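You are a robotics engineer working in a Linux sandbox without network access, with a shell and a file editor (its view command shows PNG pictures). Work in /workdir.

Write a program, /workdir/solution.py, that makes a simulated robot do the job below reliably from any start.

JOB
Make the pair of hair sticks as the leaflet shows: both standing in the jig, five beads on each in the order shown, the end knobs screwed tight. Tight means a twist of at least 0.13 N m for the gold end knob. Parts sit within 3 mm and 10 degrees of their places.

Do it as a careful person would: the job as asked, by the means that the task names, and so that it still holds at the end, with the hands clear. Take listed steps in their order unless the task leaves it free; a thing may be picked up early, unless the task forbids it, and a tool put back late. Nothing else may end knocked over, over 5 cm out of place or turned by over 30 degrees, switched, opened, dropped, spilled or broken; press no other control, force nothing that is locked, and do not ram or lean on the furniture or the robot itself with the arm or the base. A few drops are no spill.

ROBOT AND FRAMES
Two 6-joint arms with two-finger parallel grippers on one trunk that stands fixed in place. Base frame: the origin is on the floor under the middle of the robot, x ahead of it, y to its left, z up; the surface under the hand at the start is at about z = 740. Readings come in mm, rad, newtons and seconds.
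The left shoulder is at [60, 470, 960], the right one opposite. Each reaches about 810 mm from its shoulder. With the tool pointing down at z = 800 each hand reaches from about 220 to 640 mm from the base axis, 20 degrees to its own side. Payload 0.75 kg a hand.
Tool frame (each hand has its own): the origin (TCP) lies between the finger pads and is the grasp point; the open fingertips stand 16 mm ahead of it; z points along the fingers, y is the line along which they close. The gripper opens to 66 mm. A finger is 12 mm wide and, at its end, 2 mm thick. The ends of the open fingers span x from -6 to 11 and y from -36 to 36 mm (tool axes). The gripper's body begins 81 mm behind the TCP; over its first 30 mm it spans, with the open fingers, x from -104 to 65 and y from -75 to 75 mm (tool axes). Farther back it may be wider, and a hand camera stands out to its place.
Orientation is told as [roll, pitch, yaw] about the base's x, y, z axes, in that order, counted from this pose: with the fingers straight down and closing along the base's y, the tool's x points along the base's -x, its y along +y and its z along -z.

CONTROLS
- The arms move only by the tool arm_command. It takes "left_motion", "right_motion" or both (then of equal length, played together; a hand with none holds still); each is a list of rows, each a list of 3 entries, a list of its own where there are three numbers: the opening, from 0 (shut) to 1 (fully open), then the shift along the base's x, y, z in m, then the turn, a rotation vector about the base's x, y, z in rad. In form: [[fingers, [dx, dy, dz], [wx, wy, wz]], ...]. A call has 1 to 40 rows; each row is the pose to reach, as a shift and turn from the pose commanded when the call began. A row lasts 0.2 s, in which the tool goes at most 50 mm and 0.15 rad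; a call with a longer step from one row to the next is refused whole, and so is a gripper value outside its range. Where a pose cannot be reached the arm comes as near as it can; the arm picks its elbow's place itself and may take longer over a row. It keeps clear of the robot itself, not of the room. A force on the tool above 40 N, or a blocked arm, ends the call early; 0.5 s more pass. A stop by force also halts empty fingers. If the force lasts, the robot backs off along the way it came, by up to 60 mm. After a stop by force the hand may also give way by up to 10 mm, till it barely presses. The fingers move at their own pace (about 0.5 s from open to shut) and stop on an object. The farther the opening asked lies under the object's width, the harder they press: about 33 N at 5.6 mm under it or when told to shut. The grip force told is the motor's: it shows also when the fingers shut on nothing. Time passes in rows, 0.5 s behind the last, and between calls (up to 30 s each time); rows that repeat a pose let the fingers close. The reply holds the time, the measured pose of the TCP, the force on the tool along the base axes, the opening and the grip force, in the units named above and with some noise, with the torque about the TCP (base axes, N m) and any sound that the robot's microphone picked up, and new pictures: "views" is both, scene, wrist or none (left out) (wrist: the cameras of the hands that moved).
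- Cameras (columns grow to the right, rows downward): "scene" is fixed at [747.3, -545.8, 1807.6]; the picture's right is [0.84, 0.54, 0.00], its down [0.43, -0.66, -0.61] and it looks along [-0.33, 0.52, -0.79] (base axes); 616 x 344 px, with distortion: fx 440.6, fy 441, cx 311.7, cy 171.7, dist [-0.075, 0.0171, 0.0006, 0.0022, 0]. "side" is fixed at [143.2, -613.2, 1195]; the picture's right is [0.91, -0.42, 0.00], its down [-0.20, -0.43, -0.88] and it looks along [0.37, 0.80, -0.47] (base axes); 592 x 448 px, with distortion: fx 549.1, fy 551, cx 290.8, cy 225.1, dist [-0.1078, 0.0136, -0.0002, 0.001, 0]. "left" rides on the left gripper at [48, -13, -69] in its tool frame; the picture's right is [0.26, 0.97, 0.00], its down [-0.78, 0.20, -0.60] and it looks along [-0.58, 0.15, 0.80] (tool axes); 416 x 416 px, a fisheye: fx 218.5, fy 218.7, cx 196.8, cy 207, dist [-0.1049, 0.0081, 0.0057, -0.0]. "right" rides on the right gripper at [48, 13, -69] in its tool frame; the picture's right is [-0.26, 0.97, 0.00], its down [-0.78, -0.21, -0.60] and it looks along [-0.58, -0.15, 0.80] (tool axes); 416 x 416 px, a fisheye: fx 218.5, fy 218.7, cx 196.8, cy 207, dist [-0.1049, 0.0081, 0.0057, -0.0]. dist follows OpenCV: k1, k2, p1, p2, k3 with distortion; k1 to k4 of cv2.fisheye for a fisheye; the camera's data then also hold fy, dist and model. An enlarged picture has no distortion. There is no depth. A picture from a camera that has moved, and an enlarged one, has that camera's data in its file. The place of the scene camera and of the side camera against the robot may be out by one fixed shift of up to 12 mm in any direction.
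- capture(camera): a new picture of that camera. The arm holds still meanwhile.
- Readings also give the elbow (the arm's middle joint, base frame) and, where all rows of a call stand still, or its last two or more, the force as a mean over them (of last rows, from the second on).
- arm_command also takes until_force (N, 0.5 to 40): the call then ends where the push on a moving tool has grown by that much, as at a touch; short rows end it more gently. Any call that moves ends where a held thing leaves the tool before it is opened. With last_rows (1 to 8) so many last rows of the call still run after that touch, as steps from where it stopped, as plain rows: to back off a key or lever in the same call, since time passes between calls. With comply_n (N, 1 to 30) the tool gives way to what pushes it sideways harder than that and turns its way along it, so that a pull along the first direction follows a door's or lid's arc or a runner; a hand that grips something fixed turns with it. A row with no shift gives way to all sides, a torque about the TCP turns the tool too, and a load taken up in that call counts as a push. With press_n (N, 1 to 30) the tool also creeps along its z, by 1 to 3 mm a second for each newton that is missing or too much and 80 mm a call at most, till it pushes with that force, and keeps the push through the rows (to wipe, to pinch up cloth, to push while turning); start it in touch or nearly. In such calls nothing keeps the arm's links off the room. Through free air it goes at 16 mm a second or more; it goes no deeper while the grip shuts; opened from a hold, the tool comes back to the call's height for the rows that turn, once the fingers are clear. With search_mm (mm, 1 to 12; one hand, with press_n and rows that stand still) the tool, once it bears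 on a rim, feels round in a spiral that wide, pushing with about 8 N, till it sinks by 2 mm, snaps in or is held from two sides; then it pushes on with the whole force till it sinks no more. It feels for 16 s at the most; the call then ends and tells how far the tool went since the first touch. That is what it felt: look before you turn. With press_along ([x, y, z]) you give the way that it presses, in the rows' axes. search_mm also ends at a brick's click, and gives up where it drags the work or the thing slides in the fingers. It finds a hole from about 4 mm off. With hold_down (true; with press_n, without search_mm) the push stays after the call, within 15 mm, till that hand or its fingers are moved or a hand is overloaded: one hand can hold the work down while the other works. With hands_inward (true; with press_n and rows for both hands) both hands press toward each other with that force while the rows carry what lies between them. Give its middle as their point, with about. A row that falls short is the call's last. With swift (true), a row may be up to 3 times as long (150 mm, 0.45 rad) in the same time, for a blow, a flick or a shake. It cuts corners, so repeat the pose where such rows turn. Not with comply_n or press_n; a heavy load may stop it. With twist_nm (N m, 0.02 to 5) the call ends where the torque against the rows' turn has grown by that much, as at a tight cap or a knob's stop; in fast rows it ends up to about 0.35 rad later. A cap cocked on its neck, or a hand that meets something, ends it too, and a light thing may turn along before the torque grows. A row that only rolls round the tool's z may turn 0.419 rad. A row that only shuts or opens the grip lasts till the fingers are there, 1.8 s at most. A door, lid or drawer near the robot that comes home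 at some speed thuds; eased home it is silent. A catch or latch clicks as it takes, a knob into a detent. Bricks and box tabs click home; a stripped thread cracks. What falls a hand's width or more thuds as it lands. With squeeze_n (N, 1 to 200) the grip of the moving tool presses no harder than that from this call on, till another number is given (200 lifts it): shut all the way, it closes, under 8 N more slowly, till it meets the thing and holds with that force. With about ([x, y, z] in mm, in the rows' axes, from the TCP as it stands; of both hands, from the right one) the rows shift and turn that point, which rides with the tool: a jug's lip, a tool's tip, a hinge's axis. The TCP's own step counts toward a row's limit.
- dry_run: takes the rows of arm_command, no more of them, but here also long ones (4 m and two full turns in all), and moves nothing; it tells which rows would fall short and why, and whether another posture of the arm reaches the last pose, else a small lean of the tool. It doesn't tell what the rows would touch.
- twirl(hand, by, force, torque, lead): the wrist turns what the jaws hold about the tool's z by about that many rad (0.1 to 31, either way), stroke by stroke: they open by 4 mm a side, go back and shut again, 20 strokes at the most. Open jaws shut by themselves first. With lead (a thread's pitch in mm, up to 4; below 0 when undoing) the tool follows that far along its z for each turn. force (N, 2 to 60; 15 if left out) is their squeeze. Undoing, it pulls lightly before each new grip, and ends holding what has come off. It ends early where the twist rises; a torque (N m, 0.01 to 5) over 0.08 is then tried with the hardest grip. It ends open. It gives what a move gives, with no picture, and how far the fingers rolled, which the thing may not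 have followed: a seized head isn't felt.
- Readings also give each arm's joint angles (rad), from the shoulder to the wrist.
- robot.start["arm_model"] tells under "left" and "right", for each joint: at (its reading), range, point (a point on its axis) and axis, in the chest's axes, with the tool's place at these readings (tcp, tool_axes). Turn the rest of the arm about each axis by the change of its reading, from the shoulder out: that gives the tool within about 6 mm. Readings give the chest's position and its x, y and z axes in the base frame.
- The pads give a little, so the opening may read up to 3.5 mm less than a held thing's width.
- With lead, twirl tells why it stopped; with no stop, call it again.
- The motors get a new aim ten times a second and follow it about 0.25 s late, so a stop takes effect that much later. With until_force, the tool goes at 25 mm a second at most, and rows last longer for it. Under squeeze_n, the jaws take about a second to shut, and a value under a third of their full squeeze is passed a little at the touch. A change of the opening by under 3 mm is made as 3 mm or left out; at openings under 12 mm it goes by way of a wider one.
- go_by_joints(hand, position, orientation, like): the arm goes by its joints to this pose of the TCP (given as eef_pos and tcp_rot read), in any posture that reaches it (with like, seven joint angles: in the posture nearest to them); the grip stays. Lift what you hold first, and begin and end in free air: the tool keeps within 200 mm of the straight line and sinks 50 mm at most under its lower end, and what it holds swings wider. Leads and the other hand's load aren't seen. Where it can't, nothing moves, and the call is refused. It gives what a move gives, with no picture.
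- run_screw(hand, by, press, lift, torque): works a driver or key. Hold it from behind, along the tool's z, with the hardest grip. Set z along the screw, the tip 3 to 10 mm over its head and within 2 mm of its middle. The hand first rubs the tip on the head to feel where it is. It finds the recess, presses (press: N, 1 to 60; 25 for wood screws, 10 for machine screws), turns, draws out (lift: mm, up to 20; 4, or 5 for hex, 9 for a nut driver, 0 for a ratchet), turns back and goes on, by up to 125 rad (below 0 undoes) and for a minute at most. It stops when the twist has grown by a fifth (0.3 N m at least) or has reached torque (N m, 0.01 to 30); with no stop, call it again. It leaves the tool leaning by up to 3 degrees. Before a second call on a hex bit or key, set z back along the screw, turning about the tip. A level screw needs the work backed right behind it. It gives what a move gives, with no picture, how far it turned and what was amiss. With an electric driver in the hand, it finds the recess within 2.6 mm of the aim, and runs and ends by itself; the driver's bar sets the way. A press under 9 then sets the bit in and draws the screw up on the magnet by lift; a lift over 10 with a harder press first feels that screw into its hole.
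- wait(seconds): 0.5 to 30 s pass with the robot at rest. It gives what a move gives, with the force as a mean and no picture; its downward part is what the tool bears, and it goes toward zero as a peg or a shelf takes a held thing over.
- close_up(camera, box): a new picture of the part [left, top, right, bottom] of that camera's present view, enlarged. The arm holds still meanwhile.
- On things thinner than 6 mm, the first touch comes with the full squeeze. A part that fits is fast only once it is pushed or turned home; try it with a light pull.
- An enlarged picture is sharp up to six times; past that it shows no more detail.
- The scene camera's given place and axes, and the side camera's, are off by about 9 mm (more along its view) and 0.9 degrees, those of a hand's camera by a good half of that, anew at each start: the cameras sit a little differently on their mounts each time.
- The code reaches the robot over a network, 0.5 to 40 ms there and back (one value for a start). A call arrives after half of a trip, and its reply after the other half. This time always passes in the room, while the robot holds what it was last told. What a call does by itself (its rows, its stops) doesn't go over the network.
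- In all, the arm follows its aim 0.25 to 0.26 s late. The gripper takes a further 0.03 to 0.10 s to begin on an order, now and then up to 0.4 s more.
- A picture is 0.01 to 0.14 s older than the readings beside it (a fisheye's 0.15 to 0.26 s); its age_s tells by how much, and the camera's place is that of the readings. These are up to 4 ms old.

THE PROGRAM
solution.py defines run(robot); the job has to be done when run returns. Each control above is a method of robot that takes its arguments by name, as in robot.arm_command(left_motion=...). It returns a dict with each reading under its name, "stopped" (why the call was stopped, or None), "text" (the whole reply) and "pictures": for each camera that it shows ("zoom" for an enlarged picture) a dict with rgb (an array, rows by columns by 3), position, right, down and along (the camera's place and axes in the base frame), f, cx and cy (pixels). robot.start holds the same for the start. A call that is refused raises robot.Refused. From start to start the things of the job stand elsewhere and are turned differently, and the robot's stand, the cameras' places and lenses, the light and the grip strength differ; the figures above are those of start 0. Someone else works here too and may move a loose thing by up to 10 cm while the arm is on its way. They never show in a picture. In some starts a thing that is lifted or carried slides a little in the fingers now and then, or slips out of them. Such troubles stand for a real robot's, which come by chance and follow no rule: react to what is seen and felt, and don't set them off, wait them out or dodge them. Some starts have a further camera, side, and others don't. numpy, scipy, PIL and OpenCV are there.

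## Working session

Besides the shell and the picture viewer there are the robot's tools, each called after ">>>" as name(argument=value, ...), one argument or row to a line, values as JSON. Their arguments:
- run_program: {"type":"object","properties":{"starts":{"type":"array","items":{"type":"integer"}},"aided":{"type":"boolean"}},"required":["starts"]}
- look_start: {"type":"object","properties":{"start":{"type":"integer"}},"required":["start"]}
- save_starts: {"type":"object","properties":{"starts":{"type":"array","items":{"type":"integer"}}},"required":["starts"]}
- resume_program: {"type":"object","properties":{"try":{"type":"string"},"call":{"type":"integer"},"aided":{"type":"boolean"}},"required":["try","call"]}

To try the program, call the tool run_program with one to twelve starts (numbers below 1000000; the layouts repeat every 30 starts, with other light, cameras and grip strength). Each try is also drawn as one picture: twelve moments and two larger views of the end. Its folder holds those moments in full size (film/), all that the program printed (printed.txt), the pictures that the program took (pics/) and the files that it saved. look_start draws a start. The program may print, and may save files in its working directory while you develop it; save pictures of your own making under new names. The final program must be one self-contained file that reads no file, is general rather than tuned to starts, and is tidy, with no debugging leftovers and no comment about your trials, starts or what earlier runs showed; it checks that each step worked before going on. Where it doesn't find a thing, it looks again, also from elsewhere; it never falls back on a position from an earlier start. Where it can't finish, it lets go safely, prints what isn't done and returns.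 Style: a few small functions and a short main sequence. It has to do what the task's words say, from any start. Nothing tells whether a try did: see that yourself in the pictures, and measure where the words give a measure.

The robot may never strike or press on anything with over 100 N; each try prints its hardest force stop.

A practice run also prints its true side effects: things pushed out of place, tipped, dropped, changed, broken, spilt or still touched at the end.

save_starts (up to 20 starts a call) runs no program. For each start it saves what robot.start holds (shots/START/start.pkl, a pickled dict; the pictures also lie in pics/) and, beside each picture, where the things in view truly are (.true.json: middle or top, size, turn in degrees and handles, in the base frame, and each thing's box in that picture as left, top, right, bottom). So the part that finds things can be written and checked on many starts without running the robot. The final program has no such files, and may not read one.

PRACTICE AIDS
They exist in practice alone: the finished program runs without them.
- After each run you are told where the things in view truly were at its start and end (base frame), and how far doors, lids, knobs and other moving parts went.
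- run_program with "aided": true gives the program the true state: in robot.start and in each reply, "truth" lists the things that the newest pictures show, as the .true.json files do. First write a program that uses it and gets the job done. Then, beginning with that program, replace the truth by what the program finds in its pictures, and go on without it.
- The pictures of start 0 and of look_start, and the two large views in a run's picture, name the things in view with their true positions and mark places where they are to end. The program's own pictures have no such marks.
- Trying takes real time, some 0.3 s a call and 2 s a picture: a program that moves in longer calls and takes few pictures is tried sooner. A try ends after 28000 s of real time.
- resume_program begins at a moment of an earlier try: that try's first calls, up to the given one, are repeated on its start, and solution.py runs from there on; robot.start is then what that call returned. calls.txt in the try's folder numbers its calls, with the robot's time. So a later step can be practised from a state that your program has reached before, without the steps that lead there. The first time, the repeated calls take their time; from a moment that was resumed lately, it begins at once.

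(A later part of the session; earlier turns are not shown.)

```bash
cd /workdir; sed -n 308,575p dev/job.py
```

```text
def likely_places(arm, view, kind, parts):
    """Where enlarged pictures show something like a bead or knob of this kind, the likeliest first."""
    fits = []
    for place, colour in parts:
        if has_hue(colour, kind.hue, 0.4) and length(place - view.origin) < 430:
            close = arm.look_closely(place, 20)
            fits.append(rest_pose(close, kind, place, 6.0))
            note('far ' + kind.name, close, kind.body, *fits[-1])
    return [pose[0] for pose, share in sorted(fits, key=lambda fit: -fit[1]) if share > 0.4]


def find_part(bench, kind, near):
    """The pose of a loose bead or knob, and the obstacles round it."""
    wrong = []
    for looker, view in search(bench, near):
        parts = loose_parts(bench, view)
        for place in likely_places(looker, view, kind, parts):
            obstacles = np.vstack([bench.obstacles] + [(*other, 9 - 4 * bench.setbacks)
                                                       for other, _ in parts if length(other - place) > 14])
            try:
                if all(length(place - other) > 12 for other in wrong):
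                    arm, rotation = plan_hover(bench, kind, place, obstacles)
                    return inspect(bench, arm, kind, (place, UPRIGHT), rotation, obstacles), obstacles
            except Trouble as trouble:
                say(trouble)
                wrong.append(place)
    raise Trouble(f"no loose {kind.name} is to be seen")


# ---------------------------------------------------------------- handling

def in_tool(arm, pose):
    return (pose[0] - arm.position) @ arm.rotation, arm.rotation.T @ pose[1]


def in_base(arm, held):
    return arm.position + arm.rotation @ held[0], arm.rotation @ held[1]


def carrying(held, place, rotation):
    """The tool's pose that puts a held thing's middle at a place."""
    return place - rotation @ held[0], rotation


def shift_by(arm, shift, step=8.0):
    arm.move((arm.position + shift, arm.rotation), step=step, learn=0.0)


def check_grip(arm, width, name):
    if not width - 5 < arm.width < width + 2.5:
        raise Trouble(f"the {name} is not in the {arm.side} hand")


def pinch(arm, width, name, lift):
    """Shuts the fingers on a thing and lifts it."""
    arm.grip(0)
    arm.taken_at = *arm.pose, lift
    check_grip(arm, width, name)
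    shift_by(arm, 35 * Z)


def set_down(arm, position, rotation):
    """Lowers the hand till what it holds bears on the ground, lets go and rises."""
    arm.approach(position + 5 * Z, rotation, within=2.0)
    arm.move((position - 3.5 * Z, rotation), step=2.5, learn=0.0)
    say('put', arm.position - position, arm.force)
    arm.move((np.r_[position[:2], arm.position[2]], rotation), learn=0.0)
    let_go(arm)
    shift_by(arm, HOVER * Z)


def let_go(arm):
    arm.grip(max(arm.width, 13.0) + 15)
    arm.taken_at = None


def nudges(rotation):
    """Small level shifts to try in turn where something does not go in at once."""
    ahead = unit(np.cross(rotation[:, 1], Z))
    return [1.3 * (forward * ahead + sideways * rotation[:, 1])
            for forward, sideways in ((0, 0), (1, 0), (-1, 0), (0, 1), (0, -1), (2, 0), (-2, 0))]


def ease_in(arm, position, rotation, depth):
    """Lowers a held thing from just over an opening; where it meets the rim, tries again a little aside."""
    for nudge in nudges(rotation):
        over = position + nudge
        arm.approach(over + 4 * Z, rotation)
        arm.move((over - depth * Z, rotation), step=3.0, learn=0.0)
        say('ease', nudge, arm.position - over + depth * Z, arm.force, arm.width)
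        if arm.position[2] < over[2] - depth + 4.5:
            return over
    raise Trouble("it does not go in")


def leans_over(arm, tip, swing=0.0):
    """The leans at which the hand has some play over a pin, and can swing round it that far."""
    return [lean for lean in (0.3, 0.45, 0.6)
            if all(arm.reaches(tip + rise * Z, attitude(arm.heading_to(tip) + angle, lean), 14.0)
                   for rise, angle in ((65, 0.0), (25, swing)))]


def look_down_on(bench, pin, place):
    """A close picture of a place on a standing stick, taken with the empty hand over its pin."""
    arm, tip = bench.use(bench.left), bench.tip(pin)
    if length(arm.position - tip - 45 * Z) > 15:
        arm.opening = 32.0
        arm.travel(tip + 45 * Z, attitude(arm.heading_to(tip), leans_over(arm, tip)[0]), bench.obstacles)
    return arm.look_closely(place, 20)


# ---------------------------------------------------------------- sticks

def stick_in_hand(arm, held):
    check_grip(arm, 10.5, "stick")
    held = in_tool(arm, measure_stick(arm, in_base(arm, held)))
    say('in hand', held[0], held[1][:, 2])
    if abs(along(held, -28)[1]) > 3 or abs(held[1][1, 2]) > 0.05:
        raise Trouble("the stick does not lie straight between the fingers")
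    return held


def take_stick(bench):
    """Takes a lying stick by the edges of its shaft; returns its pose in the tool."""
    pose, arm = find_stick(bench), bench.use(bench.left)

    def grasp(rise):
        place = along(pose, -28)
        return np.r_[place[:2], max(place[2] + 2, TABLE + 19) + rise], attitude(heading_of(pose[1][:, 2]), -0.45)

    arm.opening = 30.0
    arm.travel(*grasp(60), bench.obstacles)
    arm.move(grasp(28))
    pose = measure_stick(arm, pose, 10.0)
    arm.approach(*grasp(0))
    held = in_tool(arm, pose)
    pinch(arm, 10.5, "stick", 165.0)
    return stick_in_hand(arm, held)


def gauge_slot(bench, slot):
    """A slot as the left arm reckons it in the posture in which it inserts a stick."""
    arm, sights = bench.use(bench.left), []
    arm.opening = FULL_OPENING
    for sideways in (30, -30):
        arm.travel(slot + (-45, sideways, 75), attitude(0, 1.12), bench.obstacles)
        sights.append(sight_slot(arm, slot, 7.0))
    return triangulate(sights)


def insert_stick(bench, pin):
    arm, slot = bench.left, gauge_slot(bench, bench.slots[pin])
    say('slot', slot, slot - bench.slots[pin])
    held = take_stick(bench)

    def point_at(rise):
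        return carrying(held, slot + (rise - POINT) * Z, held[1].T)

    shift_by(arm, 130 * Z, step=20.0)
    arm.travel(point_at(40)[0] - 70 * X, point_at(40)[1], bench.obstacles)
    for rise in (30, 10):
        arm.move(point_at(rise))
        held = stick_in_hand(arm, held)
    view, pixel = sight_slot(arm, slot, 5.0)
    slot = view.at_height(pixel, slot[2])
    say('slot', slot, 'held', held[0], held[1][:, 2])
    position, rotation = point_at(0)
    over = ease_in(arm, position, rotation, 10.0)
    arm.move((over - 68 * Z, rotation), step=4.0, learn=0.0)
    say('down', arm.position - over, arm.force)
    let_go(arm)
    shift_by(arm, 20 * Z - 45 * X)
    shift_by(arm, 60 * Z - 15 * X, step=20.0)
    if not stick_is_in(bench, pin):
        raise Trouble("the stick does not stand in its slot")


def stick_is_in(bench, pin):
    tip = bench.tip(pin)
    view = look_down_on(bench, pin, tip)
    (place, _), share = fit_outline(view, [part - PIN_TIP * Z for part in STICK], (tip, UPRIGHT), 6.0, 6.0,
                                    within=14.0, tries=12)
    note('in', view, STICK, (place - PIN_TIP * Z, UPRIGHT), share)
    say('in slot', place - tip, round(share, 2))
    return share > 0.6 and length(place - tip) < 6.5


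# ---------------------------------------------------------------- beads

def lean_of(rotation):
    return float(np.arcsin(-rotation[2, 0]))


def grasp_of(kind, pose, rotation):
    """The tool's pose that grips a bead or knob by its waist, with the fingertips just off the ground."""
    lean, across = lean_of(rotation), 4 * np.sin(lean_of(rotation))
    rise = kind.waist * pose[1][2, 2] + rise_of(kind, pose[1])
    ahead = FINGERTIP - (rise - 1.8 - 6 * abs(np.sin(lean)) + across * np.sin(lean)) / np.cos(lean)
    return along(pose, kind.waist) - rotation @ (across, 0, ahead), rotation


def best_attitude(arm, poses, opening, obstacles):
    """Of some poses of the tool, the first that leaves the most room; None if none is reached with room enough."""
    best, most = None, 2.0
    for position, rotation in poses:
        postures = [arm.posture(position + rise * Z, rotation, play=6.0) for rise in (0, HOVER)]
        if all(joints is not None for joints in postures):
            room = min(10.0, *(arm.clearance(joints, opening, obstacles) for joints in postures))
            if room > most + 1:
                best, most = rotation, room
            if most >= 9:
                break
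    return best


def attitudes(arm, place, leans):
    return [attitude(arm.heading_to(place) + swing * side, lean)
            for swing in np.arange(0, 2.8, 0.3) for lean in leans for side in (1, -1)]


def plan_grasp(arm, kind, pose, rotations, obstacles):
    return best_attitude(arm, [grasp_of(kind, pose, rotation) for rotation in rotations], kind.width + 14, obstacles)


def plan_hover(bench, kind, place, obstacles):
    for arm in bench.arms_for(place):
        rotation = plan_grasp(arm, kind, (place + 8 * Z, UPRIGHT), attitudes(arm, place, LEANS), obstacles)
        if rotation is not None:
            return arm, rotation
    raise Trouble(f"there is no room over the {kind.name}")


def part_in_hand(arm, kind, held):
    """Looks how a bead or knob sits between the fingers; a picture tells only half of how far off it is."""
    check_grip(arm, kind.width, kind.name)
    guess = in_base(arm, held)
    view = arm.look_closely(guess[0], 18)
    (place, axes), share = fit_outline(view, kind.body, guess, 4.0, 1.5, 0.05, marks=kind.hole)
    note('held', view, kind.body, (place, axes), share)
    if share < 0.5:
        raise Trouble(f"the {kind.name} has shifted in the {arm.side} hand")
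    ray = unit(place - view.origin)
    place = place + 0.5 * ray * ((guess[0] - place) @ ray)
    say('held', held[0], in_tool(arm, (place, axes))[0], axes[:, 2], round(share, 2), arm.width)
    return in_tool(arm, (place, axes))


def take_part(bench, arm, kind, pose, rotation, obstacles):
    """Grips a bead or knob and lifts it; returns its pose in the tool."""
    planned, pose = pose[1][:, 2], inspect(bench, arm, kind, pose, rotation, obstacles)
    if max(planned @ pose[1][:, 2] * way for way in ways_up(kind)) < np.cos(0.35):
        raise Trouble(f"the {kind.name} does not lie as it did")
    arm.move((grasp_of(kind, pose, rotation)[0] + 14 * Z, rotation), step=8.0)
    view = arm.look_closely(pose[0], 18)
    pose, share = fit_part(view, kind, pose, 4.0, 3.0)
    note('near', view, kind.body, pose, share)
    say('near', pose[0], round(share, 2))
    if share < 0.35:
        raise Trouble(f"the {kind.name} is no longer where it was")
    arm.approach(*grasp_of(kind, pose, rotation), within=0.9)
    held = in_tool(arm, pose)
    say('at', arm.position - grasp_of(kind, pose, rotation)[0], held[0])
    pinch(arm, kind.width, kind.name, HOVER)
    held = held[0] * (1, 0, 1), held[1]
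    part_in_hand(arm, kind, held)
    return held
```

```bash
cd /workdir; cat dev/core.py
```

```text
import itertools
from collections import namedtuple
from contextlib import suppress

import cv2
import numpy as np
from scipy.optimize import least_squares
from scipy.spatial.transform import Rotation

# Lengths are in mm and angles in rad, in the base frame unless said otherwise.
X, Y, Z = np.eye(3)
TABLE = 740.0
FINGERTIP = 16.0            # from the TCP to the ends of the fingers
FULL_OPENING = 66.0
WRIST_REACH = 601.0         # from the shoulder to the wrist, with the elbow still bent a little
FIELD_OF_VIEW = 1.08         # from the axis of a hand camera to the rim of its picture
FRICTION = np.array([2.2, 4.0, 7.5, 2.7, 4.0, 3.3]) / 1000   # how far each joint trails its aim
SHOULDER_FRICTION, SHOULDER_DROOP = 33e-6, 58e-6             # for each mm that the hand is held out
# Boxes round the fingers (three, which widen with the opening), their rail, the camera, the bracket and the wrist.
HAND = np.array([[(-10, -8, 0), (10, 8, 16)], [(-19, -20, -22), (19, 20, 0)], [(-28, -30, -75), (28, 30, -22)],
                 [(-32, -78, -100), (32, 78, -73)], [(20, -28, -95), (66, 28, -62)],
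                 [(-112, -26, -138), (-30, 26, -90)], [(-45, -45, -230), (45, 45, -98)]], float)
FINGERS = np.array([[-Y, Y]] * 3 + [[0 * Y, 0 * Y]] * 4)
BOX_GRID = np.array(list(itertools.product(np.linspace(0, 1, 5), repeat=3)))[:, None]
SHELF = np.array([126.0, 0.0, -112.0])      # from a shoulder to the upper front edge of the shelf that bears the arms
TRIM_STEP = np.repeat([4.0, 0.02], 3)


class Trouble(Exception):
    """A step has not worked."""


# ---------------------------------------------------------------- geometry

def unit(v):
    v = np.asarray(v, float)
    return v / np.linalg.norm(v, axis=-1, keepdims=True)


def length(v):
    return float(np.linalg.norm(v))


def turn(vector):
    return cv2.Rodrigues(np.asarray(vector, float))[0]


def turn_between(start, end):
    return Rotation.from_matrix(end @ start.T).as_rotvec()


def aligning(start, end):
    """The least turn that takes one direction to another."""
    return Rotation.align_vectors([end], [start])[0].as_matrix()


def between(start, end, step, angle):
    """Evenly spaced poses from one pose to another, the first left out."""
    shift, swing = end[0] - start[0], turn_between(start[1], end[1])
    count = int(max(length(shift) / step, length(swing) / angle)) + 1
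    return [(start[0] + shift * share, turn(swing * share) @ start[1]) for share in np.arange(1, count + 1) / count]


def nearest_rotation(matrix):
    u, _, vt = np.linalg.svd(matrix)
    return u @ vt


def level(heading):
    return np.array([np.cos(heading), np.sin(heading), 0.0])


def wrapped(angle):
    return (angle + np.pi) % (2 * np.pi) - np.pi


def heading_of(v):
    return float(np.arctan2(v[1], v[0]))


def attitude(heading, lean=0.0):
    """Tool axes with the fingers down, leaning towards the heading, and the camera behind them."""
    return turn(Z * heading) @ turn(-Y * lean) @ np.diag([-1.0, 1.0, -1.0])


class View:
    """A picture, with the true places of its camera and of the tool that carries it."""

    def __init__(self, picture, tool, mount):
        self.picture, self.rgb, self.tool = picture, picture["rgb"], tool
        self.origin, self.axes = tool[0] + tool[1] @ mount[0], tool[1] @ mount[1]
        self.focal = np.array([picture["f"], picture.get("fy", picture["f"])])
        self.middle = np.array([picture["cx"], picture["cy"]])
        self.fisheye = picture["dist"] if picture.get("model") == "fisheye" else None

    def bend(self, angle):
        return 1 + sum(k * angle ** (2 * i + 2) for i, k in enumerate(self.fisheye))

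    def project(self, points):
        local = (np.asarray(points, float) - self.origin) @ self.axes
        across, along = local[..., :2], local[..., 2:]
        if self.fisheye is None:
            return across / np.maximum(along, 1e-3) * self.focal + self.middle
        radius = np.linalg.norm(across, axis=-1, keepdims=True) + 1e-9
        angle = np.minimum(np.arctan2(radius, along), 1.7)
        return across / radius * angle * self.bend(angle) * self.focal + self.middle

    def rays(self, pixels):
        across = (np.asarray(pixels, float) - self.middle) / self.focal
        radius = np.linalg.norm(across, axis=-1, keepdims=True) + 1e-9
        angle = np.arctan(radius)
        if self.fisheye is not None:
            for _ in range(20):
                angle = radius / self.bend(angle)
        return np.concatenate([across / radius * np.sin(angle), np.cos(angle)], -1) @ self.axes.T

    def scale(self, point):
        """Pixels to the mm at a point."""
        return np.linalg.norm(self.project(point + np.eye(3)) - self.project(point), 2)

    def shows(self, points, margin=0):
        pixels = self.project(points)
        inside = np.all((pixels > margin) & (pixels < np.array(self.rgb.shape[1::-1]) - 1 - margin), axis=-1)
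        return inside & (unit(points - self.origin) @ self.axes[:, 2] > np.cos(FIELD_OF_VIEW))

    def at_height(self, pixels, z):
        rays = self.rays(pixels)
        return self.origin + rays * (z - self.origin[2]) / rays[..., 2:]

    def to_tool(self, points):
        return (points - self.tool[0]) @ self.tool[1]

    def from_tool(self, points):
        return self.tool[0] + points @ self.tool[1].T


def triangulate(sights):
    """The point nearest to the rays of all (view, pixel) pairs."""
    across = [np.eye(3) - np.outer(ray, ray) for ray in (view.rays(pixel) for view, pixel in sights)]
    point = np.linalg.solve(sum(across), sum(a @ view.origin for a, (view, _) in zip(across, sights)))
    if max(length(a @ unit(point - view.origin)) for a, (view, _) in zip(across, sights)) > 0.012:
        raise Trouble("the pictures do not agree")
    return point


# ---------------------------------------------------------------- arms

class Arm:
    """One arm, moved in true poses: the offsets and the friction of its joints are allowed for."""

    JOINTS = [0, 1, 3, 4, 5, 6]

    def __init__(self, robot, side):
        self.robot, self.side = robot, side
        start, model = robot.start, robot.start["arm_model"][side]
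        chest, origin = np.array(start["chest axes"]).T, np.array(start["chest position"])
        self.zero, self.limits, points, axes = (
            np.array(model[key])[self.JOINTS] for key in ("at", "range", "point", "axis"))
        self.points, self.axes = origin + points @ chest.T, unit(axes @ chest.T)
        self.home = origin + chest @ model["tcp"], nearest_rotation(chest @ np.array(model["tool_axes"]).T)
        self.shoulder = self.points[1]
        self.hand_length = length(self.home[0] - self.points[4])
        self.offsets = np.zeros(6)      # true joint angles less the readings
        self.trim = np.zeros(6)         # shift and turn that the aim needs beyond friction and droop
        self.shift = np.zeros(3)        # from the arm's own reckoning to the frame that both arms share
        self.lens = start["pictures"][side]
        self.camera_shift = np.zeros(3)
        self.take(start)
        self.aim = self.aim_for(self.joints, 0.6 * np.eye(6)[1])
        self.opening, self.taken_at = self.width, None
        position, axes = self.forward(self.joints)
        self.told_mount = self.mount = (
            (self.lens["position"] - position) @ axes, axes.T @ self.camera_axes(self.lens))

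    def take(self, reply):
        """Notes a reply; the coarse joint readings are refined by the tool's reading."""
        self.reply = reply
        rough = np.array(reply[self.side + "_joint angles"])[self.JOINTS]
        position, axes, jacobian, _ = self.chain(rough)
        read = Rotation.from_euler("xyz", reply[self.side + "_tcp_rot"]).as_matrix() @ attitude(0)
        miss = np.r_[reply[self.side + "_eef_pos"] + self.shift - position, turn_between(axes, read)]
        weights = np.repeat([0.005, 0.4], 3)
        self.joints = rough + np.linalg.lstsq(np.vstack([jacobian * weights[:, None], np.eye(6)]),
                                              np.r_[miss * weights, np.zeros(6)], rcond=None)[0]
        self.width = reply[self.side + "_gripper_width"]
        self.force = np.array(reply[self.side + "_wrist_force"])
        return reply

    def chain(self, joints):
        """The tool's position and axes, its Jacobian, and a point on each joint."""
        rotation, shift, axes, points = np.eye(3), self.shift, [], []
        for axis, point, angle in zip(self.axes, self.points, joints - self.zero):
            axes.append(rotation @ axis)
            points.append(rotation @ point + shift)
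            step = turn(axis * angle)
            rotation, shift = rotation @ step, shift + rotation @ (point - step @ point)
        position = rotation @ self.home[0] + shift
        return position, rotation @ self.home[1], np.c_[np.cross(axes, position - points), axes].T, points

    def forward(self, joints):
        return self.chain(joints)[:2]

    def inverse(self, position, rotation, near):
        joints = np.array(near, float)
        for _ in range(60):
            at, axes, jacobian, _ = self.chain(joints)
            step = np.linalg.lstsq(jacobian, np.r_[position - at, turn_between(axes, rotation)], rcond=None)[0]
            joints += step * min(1.0, 0.2 / (abs(step).max() + 1e-12))
            if abs(step).max() < 1e-6:
                return joints
        raise Trouble(f"the {self.side} arm cannot reach {np.round(position)}")

    @property
    def pose(self):
        return self.forward(self.joints + self.offsets)

    @property
    def position(self):
        return self.pose[0]

    @property
    def rotation(self):
        return self.pose[1]

    def displace(self, shift):
        self.shift, self.aim = self.shift + shift, (self.aim[0] + shift, self.aim[1])

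    def heading_to(self, point):
        return heading_of(point - self.shoulder)

    def reaches(self, position, rotation, margin=0.0):
        wrist = position - self.hand_length * rotation[:, 2]
        return 200 < length(wrist - self.shoulder) < WRIST_REACH - margin

    def aim_for(self, joints, ways):
        """The pose to command so that joints that turn these ways come to these readings."""
        position, axes = self.forward(joints)
        lever = length((position - 120 * axes[:, 2] - self.shoulder)[:2])
        lead = ways * FRICTION
        lead[1] += lever * (ways[1] * SHOULDER_FRICTION - SHOULDER_DROOP)
        position, axes = self.forward(joints + lead)
        return position + self.trim[:3], turn(self.trim[3:]) @ axes

    def send(self, aims, **options):
        """Plays one row for each aim, and more where a step would be too long."""
        steps = []
        for aim in aims:
            steps += between(steps[-1] if steps else self.aim, aim, 45.0, 0.14)
        for first in range(0, len(steps), 40):
            rows = [[min(1.0, self.opening / FULL_OPENING), ((position - self.aim[0]) / 1000).tolist(),
                     turn_between(self.aim[1], axes).tolist()] for position, axes in steps[first:first + 40]]
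            self.take(self.robot.arm_command(**{self.side + "_motion": rows}, **options))
            self.aim = steps[first:first + 40][-1]
            if self.reply["stopped"] or "out of reach" in self.reply["text"]:
                self.aim = self.aim_for(self.joints, np.zeros(6))
                if "torque" in str(self.reply["stopped"]):
                    return
                raise Trouble(f"the {self.side} arm was stopped: {self.reply['stopped'] or 'out of reach'}")

    def follow(self, path, learn=0.5, **options):
        """Leads the joints along a path of true angles, then eases off so that they stay there."""
        path, aims, ways = np.array(path) - self.offsets, [], np.zeros(6)
        for last, joints in zip([self.joints, *path], path):
            ways = np.clip(ways + (joints - last) / 0.001, -1, 1)
            aims.append(self.aim_for(joints, ways))
        self.send(aims + [aims[-1]] * 2 + [self.aim_for(path[-1], np.zeros(6))] * 3, **options)
        (wanted, wanted_axes), (position, axes) = self.forward(path[-1]), self.forward(self.joints)
        self.trim += learn * np.clip(np.r_[wanted - position, turn_between(axes, wanted_axes)],
                                     -TRIM_STEP, TRIM_STEP)

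    def route(self, poses, step):
        """Joint angles along straight lines from here through the poses."""
        path = [self.joints + self.offsets]
        for start, end in zip([self.pose, *poses], poses):
            for position, axes in between(start, end, step, min(0.12, step / 100)):
                path.append(self.inverse(position, axes, path[-1]))
        if not self.within_limits(np.array(path[1:])):
            raise Trouble(f"the way of the {self.side} arm passes a joint's stop")
        return path[1:]

    def posture(self, position, rotation, play=0.0):
        """The joint angles for a pose, with the elbow up, the wrist bent and some mm of play; None if there are none."""
        if not self.reaches(position, rotation, 7.0 + play):
            return None
        outward = self.heading_to(position)
        roll = wrapped(heading_of(rotation[:, 1]) - np.pi / 2 - outward)
        try:
            joints = self.inverse(position, rotation, [-outward, 0.4, 1.6, 0, 1.1, roll])
            if joints[4] < 0:
                joints = self.inverse(position, rotation, joints * [1, 1, 1, 1, -1, 1] + [0, 0, 0, np.pi, 0, np.pi])
        except Trouble:
            return None
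        joints = wrapped(joints)
        margin = 0.06 + play / 100
        return joints if joints[4] > 0.1 + margin and abs(joints[3]) < 2.1 - margin and self.within_limits(joints, margin) else None

    def within_limits(self, joints, margin=0.03):
        return bool(np.all((self.limits[:, 0] + margin < joints) & (joints < self.limits[:, 1] - margin)))

    def clearance(self, joints, opening, obstacles):
        """The least distance from the hand and the forearm to the shelf and to some balls (x, y, z, radius)."""
        position, axes, _, (_, _, elbow, _, wrist, _) = self.chain(joints)
        local = (obstacles[:, :3] - position) @ axes
        boxes = HAND + FINGERS * opening / 2
        gaps = np.linalg.norm(local[:, None] - np.clip(local[:, None], boxes[:, 0], boxes[:, 1]), axis=-1).min(axis=1)
        share = np.clip((obstacles[:, :3] - wrist) @ (elbow - wrist) / length(elbow - wrist) ** 2, 0, 1)
        forearm = np.linalg.norm(obstacles[:, :3] - wrist - share[:, None] * (elbow - wrist), axis=1) - 45
        hand = position + (boxes[:, 0] + BOX_GRID * (boxes[:, 1] - boxes[:, 0])) @ axes.T
        shelf = (hand - self.shoulder - SHELF)[..., ::2].max(axis=-1).min()
        return float(np.min(np.minimum(gaps, forearm) - obstacles[:, 3], initial=shelf))

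    def travel(self, position, rotation, obstacles):
        """Goes to a pose in free air by the joints, over or in front of the obstacles where they are in the way."""
        here, goal, opening = self.joints + self.offsets, self.posture(position, rotation), max(self.width, self.opening)
        if goal is None:
            raise Trouble(f"the {self.side} arm cannot reach {np.round(position)}")
        needed = min(13.0, self.clearance(here, opening, obstacles), max(3.0, self.clearance(goal, opening, obstacles))) - 1
        for height, back in itertools.product((TABLE + 65, TABLE + 160, TABLE + 245), (0, 90, 180)):
            ends = [(np.r_[place[:2], max(place[2], height)], axes) for place, axes in (self.pose, (position, rotation))]
            vias = [ends[0], *((place - back * X, axes) for place, axes in ends), ends[1], (position, rotation)]
            stops = [here] + [joints for joints in (self.posture(*via) for via in vias) if joints is not None]
            path = np.vstack([np.linspace(a, b, int(abs(b - a).max() / 0.06 + 1.9))[1:] for a, b in zip(stops, stops[1:])]
                             + [stops[-1]])
            if all(self.clearance(joints, opening, obstacles) > needed and
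                   self.forward(joints)[0][2] > min(self.position[2], position[2], TABLE + 65) - 8 for joints in path):
                return self.follow(path)
        raise Trouble(f"the {self.side} arm finds no free way to {np.round(position)}")

    def move(self, *poses, step=30.0, **options):
        self.follow(self.route(poses, step), **options)

    def approach(self, position, rotation, within=0.7, run_up=12 * Z, tries=5):
        """Comes to a pose from a little way off, over again until it lies on the line of the run-up."""
        for attempt in range(tries):
            self.move((position + run_up, rotation), learn=0.0)
            self.move((position, rotation), step=3.0, learn=1 / (1.3 + attempt))
            miss = self.position - position
            if length(np.cross(miss, unit(run_up))) < within and abs(miss @ unit(run_up)) < 2.5 * within:
                return

    def grip(self, opening, **options):
        self.opening = max(0.0, opening)
        self.send([self.aim] * 3, **options)

    @staticmethod
    def camera_axes(picture):
        return nearest_rotation(np.array([picture["right"], picture["down"], picture["along"]]).T)

    def joints_in(self, picture, near):
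        """The joint readings that a picture was taken with."""
        axes = self.camera_axes(picture) @ self.told_mount[1].T
        return self.inverse(picture["position"] + self.shift - self.camera_shift - axes @ self.told_mount[0], axes, near)

    def view_of(self, picture, joints):
        return View(picture, self.forward(joints + self.offsets), self.mount)

    def look(self):
        picture = self.robot.capture(camera=self.side)["pictures"][self.side]
        return self.view_of(picture, self.joints_in(picture, self.joints))

    def look_closely(self, point, radius):
        """An enlarged picture of what lies within the radius of a point."""
        wide = self.view_of(self.lens, self.joints)
        middle = wide.project(point)
        half = max(12.0, radius / length(point - wide.origin) * wide.focal[0])
        size = np.array(wide.rgb.shape[1::-1])
        low = np.clip(middle - half, 0, size - 2 * half)
        picture = self.robot.close_up(camera=self.side, box=[int(v) for v in (*low, *(low + 2 * half))])["pictures"]["zoom"]
        return self.view_of(picture, self.joints_in(picture, self.joints))


# ---------------------------------------------------------------- calibration

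def steady_picture(views):
    """What all views of a hand camera share: the dark fingers on a light ground."""
    return np.percentile([cv2.cvtColor(view.rgb, cv2.COLOR_RGB2GRAY) for view in views], 85, axis=0)


def matched_rays(views, facing):
    """Rows (view, view, ray, ray) for features seen twice, found in pictures redrawn to face one way."""
    steady = steady_picture(views)
    scenery = cv2.erode(np.uint8(steady > 0.5 * np.percentile(steady, 80)), np.ones((9, 9)))
    grid = np.stack([*np.meshgrid(*[np.arange(-450, 450) / 360] * 2), np.ones((900, 900))], -1) @ facing.T
    sift, features = cv2.SIFT_create(2000, contrastThreshold=0.015, enable_precise_upscale=True), []
    for view in views:
        pixels = view.project(view.origin + grid).astype(np.float32)
        grey = cv2.remap(cv2.cvtColor(view.rgb, cv2.COLOR_RGB2GRAY), pixels, None, cv2.INTER_CUBIC)
        points = sift.detect(grey, cv2.remap(scenery, pixels, None, cv2.INTER_NEAREST))
        points = list({point.pt: point for point in points}.values())
        for point in points:
            point.angle = 0.0
        if len(points) > 10:
            points, looks = sift.compute(grey, points)
            rays = unit([[(p.pt[0] - 450) / 360, (p.pt[1] - 450) / 360, 1] for p in points])
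            features.append((views.index(view), rays @ facing.T @ view.axes, looks))
    return [(i, j, *rays_i[best.queryIdx], *rays_j[best.trainIdx])
            for (i, rays_i, looks_i), (j, rays_j, looks_j) in itertools.combinations(features, 2)
            for best, second in cv2.BFMatcher().knnMatch(looks_i, looks_j, k=2)
            if best.distance < 0.7 * second.distance]


def fit_offsets(arm, shots):
    """Fits the joints' offsets and the camera's mount so that all shots (picture, joints) agree."""
    views = [arm.view_of(*shot) for shot in shots]
    pairs = np.reshape(matched_rays(views, attitude(0)) + matched_rays(views, attitude(0, 1.2)), (-1, 8))
    pairs = pairs[np.sum(pairs[:, 2:5] * pairs[:, 5:], axis=1) < np.cos(0.02)]
    first, second = pairs[:, :2].astype(int).T
    spread = np.r_[1e-4, 0.002, 0.002, 0.06, 0.06, 0.06, [5.0] * 3, [0.008] * 3]

    def gaps(values):
        values = values * spread
        arm.offsets = values[:6]
        arm.mount = arm.told_mount[0] + values[6:9], turn(values[9:]) @ arm.told_mount[1]
        views = [arm.view_of(*shot) for shot in shots]
        origins, axes = np.array([v.origin for v in views]), np.array([v.axes for v in views])
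        a = np.einsum("nij,nj->ni", axes[first], pairs[:, 2:5])
        b = np.einsum("nij,nj->ni", axes[second], pairs[:, 5:])
        base = unit(origins[second] - origins[first])
        return np.sum(np.cross(a, b) * base, 1) / np.sqrt(np.sum(np.cross(a, base) ** 2 + np.cross(b, base) ** 2, 1))

    def misfit(values, scale):
        misses = gaps(values) / scale
        return np.r_[np.sign(misses) * np.sqrt(np.log1p(misses ** 2)), 4 * values]

    values = np.zeros(12)
    for scale in (0.02, 0.005, 0.0015):
        values = least_squares(misfit, values, args=(scale,), max_nfev=25).x
    return int(np.sum(abs(gaps(values)) < 0.002))


def survey(arm):
    """Takes a picture at each station; returns the shots (picture, joints)."""
    pictures, joints = [], []
    for pose in stations(arm):
        arm.move(pose)
        pictures.append(arm.look().picture)
        joints.append(arm.joints)
    poses = [arm.forward(j) for j in joints]
    fit = np.linalg.lstsq(np.vstack([np.c_[axes, np.eye(3)] for _, axes in poses]),
                          np.hstack([p["position"] - at for p, (at, _) in zip(pictures, poses)]), rcond=None)[0]
    arm.told_mount = arm.mount = (
        fit[:3], nearest_rotation(sum(axes.T @ arm.camera_axes(p) for p, (_, axes) in zip(pictures, poses))))
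    arm.camera_shift = fit[3:]
    return [(picture, arm.joints_in(picture, near)) for picture, near in zip(pictures, joints)]


def stations(arm):
    """Poses high over the table, turned and tilted every way, on the arm's own side."""
    side = np.sign(arm.shoulder[1])
    table = [(330, 330, 950, 0.0, 0.0, 0.0), (400, 380, 900, -0.7, 0.1, 0.3), (430, 300, 900, -1.4, -0.2, 0.0),
             (330, 260, 910, -0.9, 0.5, -0.3), (420, 220, 920, 0.5, 0.1, 0.35), (380, 150, 900, 0.0, 0.6, 0.0),
             (440, 90, 950, -0.6, 0.3, 0.0), (350, 80, 930, -1.5, 0.0, 0.25), (350, 90, 900, -0.7, 0.5, 0.2),
             (330, 130, 970, -0.3, -0.3, -0.2), (400, 130, 900, 0.4, 0.0, 0.0), (300, 200, 900, 0.1, 0.2, -0.35),
             (420, 200, 980, -0.4, 0.6, 0.3), (370, 250, 930, -0.5, 0.0, 0.0)]
    return [(np.array([x, side * y, z]), attitude(side * heading, lean) @ turn(X * side * roll))
            for x, y, z, heading, lean, roll in table]
```

>>> resume_program(
  try="044_start95",
  call=725,
  aided=true,
)

```text
start 95: the program ran to its end; ended at 1892 s after 188 calls; force stops 0; side effects: none; picture: runs/045_start95/film.png
truly, at the start (base frame, mm): brown hair stick middle [388.0, 302.0, 764.0], turned 0.0 degrees; gold spacer bead middle [483.0, -215.0, 748.0], turned -88.0 degrees; pink barrel bead middle [429.0, -125.0, 751.0], turned -88.0 degrees; white pearl bead middle [534.0, -258.0, 752.0], turned -88.0 degrees; teal faceted bead middle [481.0, -169.0, 751.0], turned -88.0 degrees; purple drum bead middle [434.0, -262.0, 749.0], turned -88.0 degrees; brown hair stick middle [436.0, 302.0, 764.0], turned 0.0 degrees; gold spacer bead middle [529.0, -121.0, 748.0], turned -88.0 degrees; pink barrel bead middle [484.0,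 -260.0, 751.0], turned -88.0 degrees; white pearl bead middle [431.0, -171.0, 752.0], turned -88.0 degrees; teal faceted bead middle [433.0, -217.0, 751.0], turned -88.0 degrees; purple drum bead middle [531.0, -167.0, 749.0], turned -88.0 degrees; gold end knob middle [542.0, 324.0, 757.0], turned -90.0 degrees; gold end knob middle [534.0, 249.0, 755.0], turned 17.0 degrees; orange barrel bead middle [479.0, -123.0, 751.0], turned -88.0 degrees; bead tray middle [482.0, -192.0, 744.0], turned -88.0 degrees
truly, at the end (base frame, mm): brown hair stick middle [472.0, 119.0, 841.0], turned 90.0 degrees; gold spacer bead middle [472.0, 119.0, 871.0], turned 42.0 degrees; pink barrel bead middle [472.0, 39.0, 883.0], turned -86.0 degrees; white pearl bead middle [472.0, 39.0, 898.0], turned -64.0 degrees; teal faceted bead middle [472.0, 39.0, 913.0], turned -57.0 degrees; purple drum bead middle [472.0, 39.0, 925.0], turned -50.0 degrees; brown hair stick middle [472.0, 40.0, 841.0], turned 87.0 degrees; gold spacer bead middle [472.0, 39.0, 871.0], turned -109.0 degrees; pink barrel bead middle [473.0, 119.0, 883.0], turned -18.0 degrees; white pearl bead middle [473.0, 119.0, 898.0], turned -9.0 degrees; teal faceted bead middle [473.0, 119.0, 913.0], turned -53.0 degrees; purple drum bead middle [474.0, 119.0, 925.0], turned -75.0 degrees; gold end knob middle [472.0, 39.0, 945.0], turned 92.0 degrees; gold end knob middle [473.0, 118.0, 945.0], turned -77.0 degrees; bead tray middle [482.0, -192.0, 744.0], turned -88.0 degrees; bandana middle [490.0, -490.0, 744.0], its own corners [[292.0, -586.0, 740.0], [545.0, -506.0, 744.0], [695.0, -440.0, 741.0], [385.0, -571.0, 741.0]], 60% lying open
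```

```bash
cd /workdir; grep -v '^held\|^seen\|^near\|^at \|^stick' runs/045_start95/say.txt | cut -c1-200 | tail -60
```

```text
tip [476.19  45.51 937.75] [-1.05 -0.58 -0.17] [0.13, 0.08, 0.08]
over [-2.5  4.4 39.9] | br 0.0,0.0,841.0 go 0.0,0.0,871.0 pi -1.0,0.0,883.0 wh 0.0,0.0,898.0 te -1.0,0.0,913.0 pu 0.0,0.0,925.0 go 3.0,-1.0,968.0
appr [-4.1  3.8 21.5] | br 0.0,0.0,841.0 go 0.0,0.0,871.0 pi -1.0,0.0,883.0 wh 0.0,0.0,898.0 te -1.0,0.0,913.0 pu 0.0,0.0,925.0 go 1.0,-2.0,949.0
press [-2.3  2.9 18.3] | br 1.0,0.0,841.0 go 1.0,0.0,871.0 pi 0.0,0.0,883.0 wh 1.0,0.0,898.0 te 1.0,0.0,913.0 pu 2.0,0.0,925.0 go 3.0,-3.0,947.0
swing [ 0.9  4.2 18.5] | br 1.0,0.0,841.0 go 1.0,0.0,871.0 pi 0.0,-1.0,883.0 wh 1.0,-1.0,898.0 te 1.0,0.0,913.0 pu 2.0,-1.0,925.0 go 0.0,-4.0,947.0
lift [ 0.8  5.5 32.7] | br 0.0,0.0,841.0 go 0.0,0.0,871.0 pi -1.0,0.0,883.0 wh 0.0,0.0,898.0 te -1.0,1.0,913.0 pu 0.0,0.0,925.0 go 0.0,-2.0,961.0
gap [ 0.31 -0.36 21.63] 0.88
over [-3.2  3.4 38.5] | br 0.0,0.0,841.0 go 0.0,0.0,871.0 pi -1.0,0.0,883.0 wh 0.0,0.0,898.0 te -1.0,1.0,913.0 pu 0.0,0.0,925.0 go 2.0,-2.0,967.0
appr [-2.9  3.1 20.8] | br 0.0,0.0,841.0 go 0.0,0.0,871.0 pi -1.0,0.0,883.0 wh 0.0,0.0,898.0 te -1.0,1.0,913.0 pu 0.0,0.0,925.0 go 2.0,-3.0,949.0
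press [-2.3  1.6 18.5] | br 0.0,0.0,841.0 go 1.0,-1.0,871.0 pi 0.0,-1.0,883.0 wh 1.0,-1.0,898.0 te 1.0,-1.0,913.0 pu 2.0,-1.0,925.0 go 3.0,-4.0,947.0
swing [ 0.7  3.9 18.3] | br 0.0,0.0,841.0 go 1.0,0.0,871.0 pi 0.0,0.0,883.0 wh 1.0,0.0,898.0 te 1.0,0.0,913.0 pu 2.0,0.0,925.0 go 0.0,-4.0,947.0
lift [ 0.6  5.  29.4] | br 0.0,0.0,841.0 go 0.0,0.0,871.0 pi -1.0,0.0,883.0 wh 0.0,0.0,898.0 te 0.0,0.0,913.0 pu 0.0,0.0,925.0 go 0.0,-3.0,958.0
gap [-0.32 -0.4  18.34] 0.87
over [-3.   3.4 38.5] | br 0.0,0.0,841.0 go 0.0,0.0,871.0 pi -1.0,0.0,883.0 wh 0.0,0.0,898.0 te 0.0,0.0,913.0 pu 0.0,0.0,925.0 go 2.0,-3.0,967.0
appr [-5.   5.9 20.2] | br 0.0,0.0,841.0 go 0.0,0.0,871.0 pi -1.0,0.0,883.0 wh 0.0,0.0,898.0 te 0.0,0.0,913.0 pu 0.0,0.0,925.0 go 0.0,0.0,948.0
press [-4.4  4.7 16.5] | br 0.0,0.0,841.0 go 1.0,-1.0,871.0 pi 0.0,-1.0,883.0 wh 1.0,-1.0,898.0 te 0.0,-1.0,913.0 pu 1.0,-1.0,925.0 go 1.0,-1.0,945.0
swing [ 0.7  6.  16.6] | br 0.0,-1.0,841.0 go 0.0,-1.0,871.0 pi 0.0,-1.0,883.0 wh 0.0,-2.0,898.0 te 0.0,-2.0,913.0 pu 0.0,-2.0,925.0 go 0.0,-2.0,945.0
lift [ 0.6  6.5 31.5] | br 0.0,0.0,856.0 go 0.0,-1.0,886.0 pi -1.0,-1.0,898.0 wh 0.0,-1.0,913.0 te -1.0,-1.0,928.0 pu 0.0,-2.0,940.0 go 0.0,-1.0,959.0
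gap [0.08 0.24 3.23] 0.55
down [ 0.7  5.7 16.5] | br 0.0,-1.0,841.0 go 0.0,-2.0,871.0 pi 0.0,-2.0,883.0 wh 0.0,-2.0,898.0 te 0.0,-2.0,913.0 pu 0.0,-3.0,925.0 go 0.0,-2.0,945.0
lift [ 0.2  7.1 31.8] | br 0.0,0.0,856.0 go 0.0,-1.0,886.0 pi -1.0,-1.0,898.0 wh 0.0,-1.0,913.0 te -1.0,-1.0,928.0 pu 0.0,-1.0,940.0 go 0.0,-1.0,960.0
down [ 0.9  5.3 16.6] | br 0.0,-1.0,841.0 go 0.0,-2.0,871.0 pi 0.0,-2.0,883.0 wh 0.0,-2.0,898.0 te 0.0,-2.0,913.0 pu 0.0,-3.0,925.0 go 0.0,-2.0,945.0
lift [ 0.5  5.7 30.4] | br 0.0,-1.0,855.0 go 0.0,-2.0,885.0 pi -1.0,-2.0,897.0 wh 0.0,-2.0,912.0 te -1.0,-2.0,927.0 pu 0.0,-2.0,939.0 go 0.0,-2.0,958.0
down [ 0.6  5.7 16.5] | br 0.0,-1.0,841.0 go 0.0,-2.0,871.0 pi 0.0,-2.0,883.0 wh 0.0,-2.0,898.0 te 0.0,-2.0,913.0 pu 0.0,-3.0,925.0 go 0.0,-2.0,945.0
lift [ 0.2  5.9 31.5] | br 0.0,-1.0,856.0 go 0.0,-2.0,886.0 pi -1.0,-2.0,898.0 wh 0.0,-2.0,913.0 te -1.0,-2.0,928.0 pu 0.0,-2.0,940.0 go 0.0,-2.0,960.0
down [ 0.5  5.7 16.7] | br 0.0,-1.0,841.0 go 0.0,-1.0,871.0 pi -1.0,-1.0,883.0 wh 0.0,-2.0,898.0 te -1.0,-2.0,913.0 pu 0.0,-2.0,925.0 go 0.0,-2.0,945.0
lift [ 0.4  7.  31.1] | br 0.0,0.0,855.0 go 0.0,-1.0,886.0 pi -1.0,-1.0,897.0 wh 0.0,-1.0,912.0 te -1.0,-1.0,927.0 pu 0.0,-1.0,940.0 go 0.0,-1.0,959.0
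down [ 1.1  5.3 16.4] | br 0.0,-1.0,841.0 go 0.0,-2.0,871.0 pi 0.0,-2.0,883.0 wh 1.0,-2.0,898.0 te 0.0,-2.0,913.0 pu 1.0,-3.0,925.0 go 1.0,-2.0,945.0
lift [ 0.1  5.9 30.1] | br 0.0,-1.0,854.0 go 0.0,-1.0,885.0 pi -1.0,-1.0,896.0 wh 0.0,-2.0,911.0 te -1.0,-2.0,926.0 pu 0.0,-2.0,939.0 go 0.0,-2.0,958.0
down [ 1.2  5.3 16.6] | br 0.0,-1.0,841.0 go 0.0,-2.0,871.0 pi 0.0,-2.0,883.0 wh 1.0,-2.0,898.0 te 0.0,-2.0,913.0 pu 1.0,-3.0,925.0 go 1.0,-2.0,945.0
free [-0.   6.6 13.1] | br 0.0,0.0,841.0 go 0.0,-1.0,871.0 pi 0.0,-1.0,883.0 wh 0.0,-1.0,898.0 te 0.0,-1.0,913.0 pu 0.0,-1.0,925.0 go 0.0,-1.0,945.0
put [ 1.09 -1.55  3.55] [ 1.7 -3.2  8.6]
tip [476.27 125.42 937.91] [ 0.06 -0.02 -0.16] [0.06, 0.06, 0.11]
over [-2.6  0.6 45. ] | br 0.0,0.0,841.0 go 1.0,0.0,871.0 pi 0.0,-1.0,883.0 wh 0.0,-1.0,898.0 te 1.0,0.0,913.0 pu 1.0,0.0,925.0 go 1.0,-2.0,970.0
appr [-1.8  1.5 22.7] | br 0.0,0.0,841.0 go 1.0,0.0,871.0 pi 1.0,0.0,883.0 wh 1.0,0.0,898.0 te 1.0,0.0,913.0 pu 1.0,0.0,925.0 go 3.0,-1.0,948.0
press [-0.5 -0.6 18.9] | br 1.0,-1.0,841.0 go 1.0,-1.0,871.0 pi 2.0,-1.0,883.0 wh 2.0,-2.0,898.0 te 3.0,-2.0,913.0 pu 3.0,-2.0,925.0 go 3.0,-3.0,945.0
swing [ 1.1  0.2 18.5] | br 1.0,-1.0,841.0 go 1.0,-2.0,871.0 pi 1.0,-2.0,883.0 wh 1.0,-2.0,898.0 te 2.0,-2.0,913.0 pu 3.0,-3.0,925.0 go 2.0,-4.0,944.0
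lift [ 0.5  1.3 32. ] | br 1.0,-1.0,854.0 go 1.0,-1.0,884.0 pi 1.0,-1.0,896.0 wh 1.0,-2.0,911.0 te 1.0,-2.0,926.0 pu 2.0,-2.0,938.0 go 2.0,-3.0,958.0
gap [-0.39  0.46  4.34] 0.67
down [ 0.1  1.7 20.4] | br 0.0,-1.0,843.0 go 0.0,-1.0,873.0 pi 0.0,-1.0,884.0 wh 0.0,-1.0,899.0 te 1.0,-1.0,914.0 pu 2.0,-2.0,927.0 go 1.0,-2.0,946.0
lift [ 0.9  1.4 33.6] | br 1.0,-1.0,855.0 go 1.0,-1.0,886.0 pi 1.0,-1.0,897.0 wh 1.0,-2.0,912.0 te 2.0,-2.0,927.0 pu 2.0,-2.0,940.0 go 2.0,-3.0,959.0
down [ 1.3  0.6 18.5] | br 1.0,-1.0,841.0 go 1.0,-2.0,871.0 pi 1.0,-2.0,883.0 wh 1.0,-2.0,898.0 te 2.0,-2.0,913.0 pu 3.0,-3.0,925.0 go 2.0,-3.0,944.0
lift [ 1.   1.2 30.7] | br 1.0,-1.0,853.0 go 1.0,-1.0,883.0 pi 1.0,-1.0,895.0 wh 1.0,-2.0,910.0 te 2.0,-2.0,925.0 pu 3.0,-2.0,937.0 go 2.0,-3.0,956.0
down [ 0.4  0.8 20.4] | br 1.0,-1.0,842.0 go 1.0,-2.0,873.0 pi 1.0,-2.0,884.0 wh 1.0,-2.0,899.0 te 1.0,-2.0,914.0 pu 2.0,-2.0,927.0 go 2.0,-3.0,946.0
lift [ 0.1  1.3 31.3] | br 0.0,-1.0,853.0 go 0.0,-1.0,884.0 pi 0.0,-1.0,895.0 wh 0.0,-1.0,910.0 te 1.0,-1.0,925.0 pu 2.0,-2.0,938.0 go 2.0,-2.0,957.0
down [ 0.6  1.3 19. ] | br 1.0,-1.0,841.0 go 0.0,-1.0,871.0 pi 1.0,-1.0,883.0 wh 1.0,-1.0,898.0 te 1.0,-2.0,913.0 pu 2.0,-2.0,925.0 go 2.0,-3.0,945.0
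lift [ 1.   1.2 30.6] | br 1.0,-1.0,852.0 go 1.0,-1.0,883.0 pi 1.0,-1.0,894.0 wh 1.0,-2.0,909.0 te 2.0,-2.0,924.0 pu 3.0,-2.0,937.0 go 2.0,-3.0,956.0
down [ 0.1  1.1 18.7] | br 0.0,-1.0,841.0 go 0.0,-1.0,871.0 pi 1.0,-1.0,883.0 wh 1.0,-2.0,898.0 te 1.0,-2.0,913.0 pu 2.0,-2.0,925.0 go 2.0,-3.0,945.0
lift [ 0.3  1.9 31.9] | br 0.0,-1.0,854.0 go 0.0,-1.0,884.0 pi 0.0,-1.0,896.0 wh 0.0,-1.0,911.0 te 1.0,-1.0,926.0 pu 2.0,-1.0,938.0 go 2.0,-2.0,958.0
down [ 0.1  1.7 19.2] | br 1.0,-1.0,841.0 go 0.0,-1.0,872.0 pi 1.0,-1.0,883.0 wh 1.0,-1.0,898.0 te 1.0,-1.0,913.0 pu 2.0,-2.0,926.0 go 2.0,-2.0,945.0
free [ 0.3  1.7 19.2] | br 0.0,-1.0,841.0 go 0.0,-1.0,871.0 pi 1.0,-1.0,883.0 wh 1.0,-1.0,898.0 te 1.0,-1.0,913.0 pu 2.0,-1.0,925.0 go 1.0,-2.0,945.0
cpu 45.35
```

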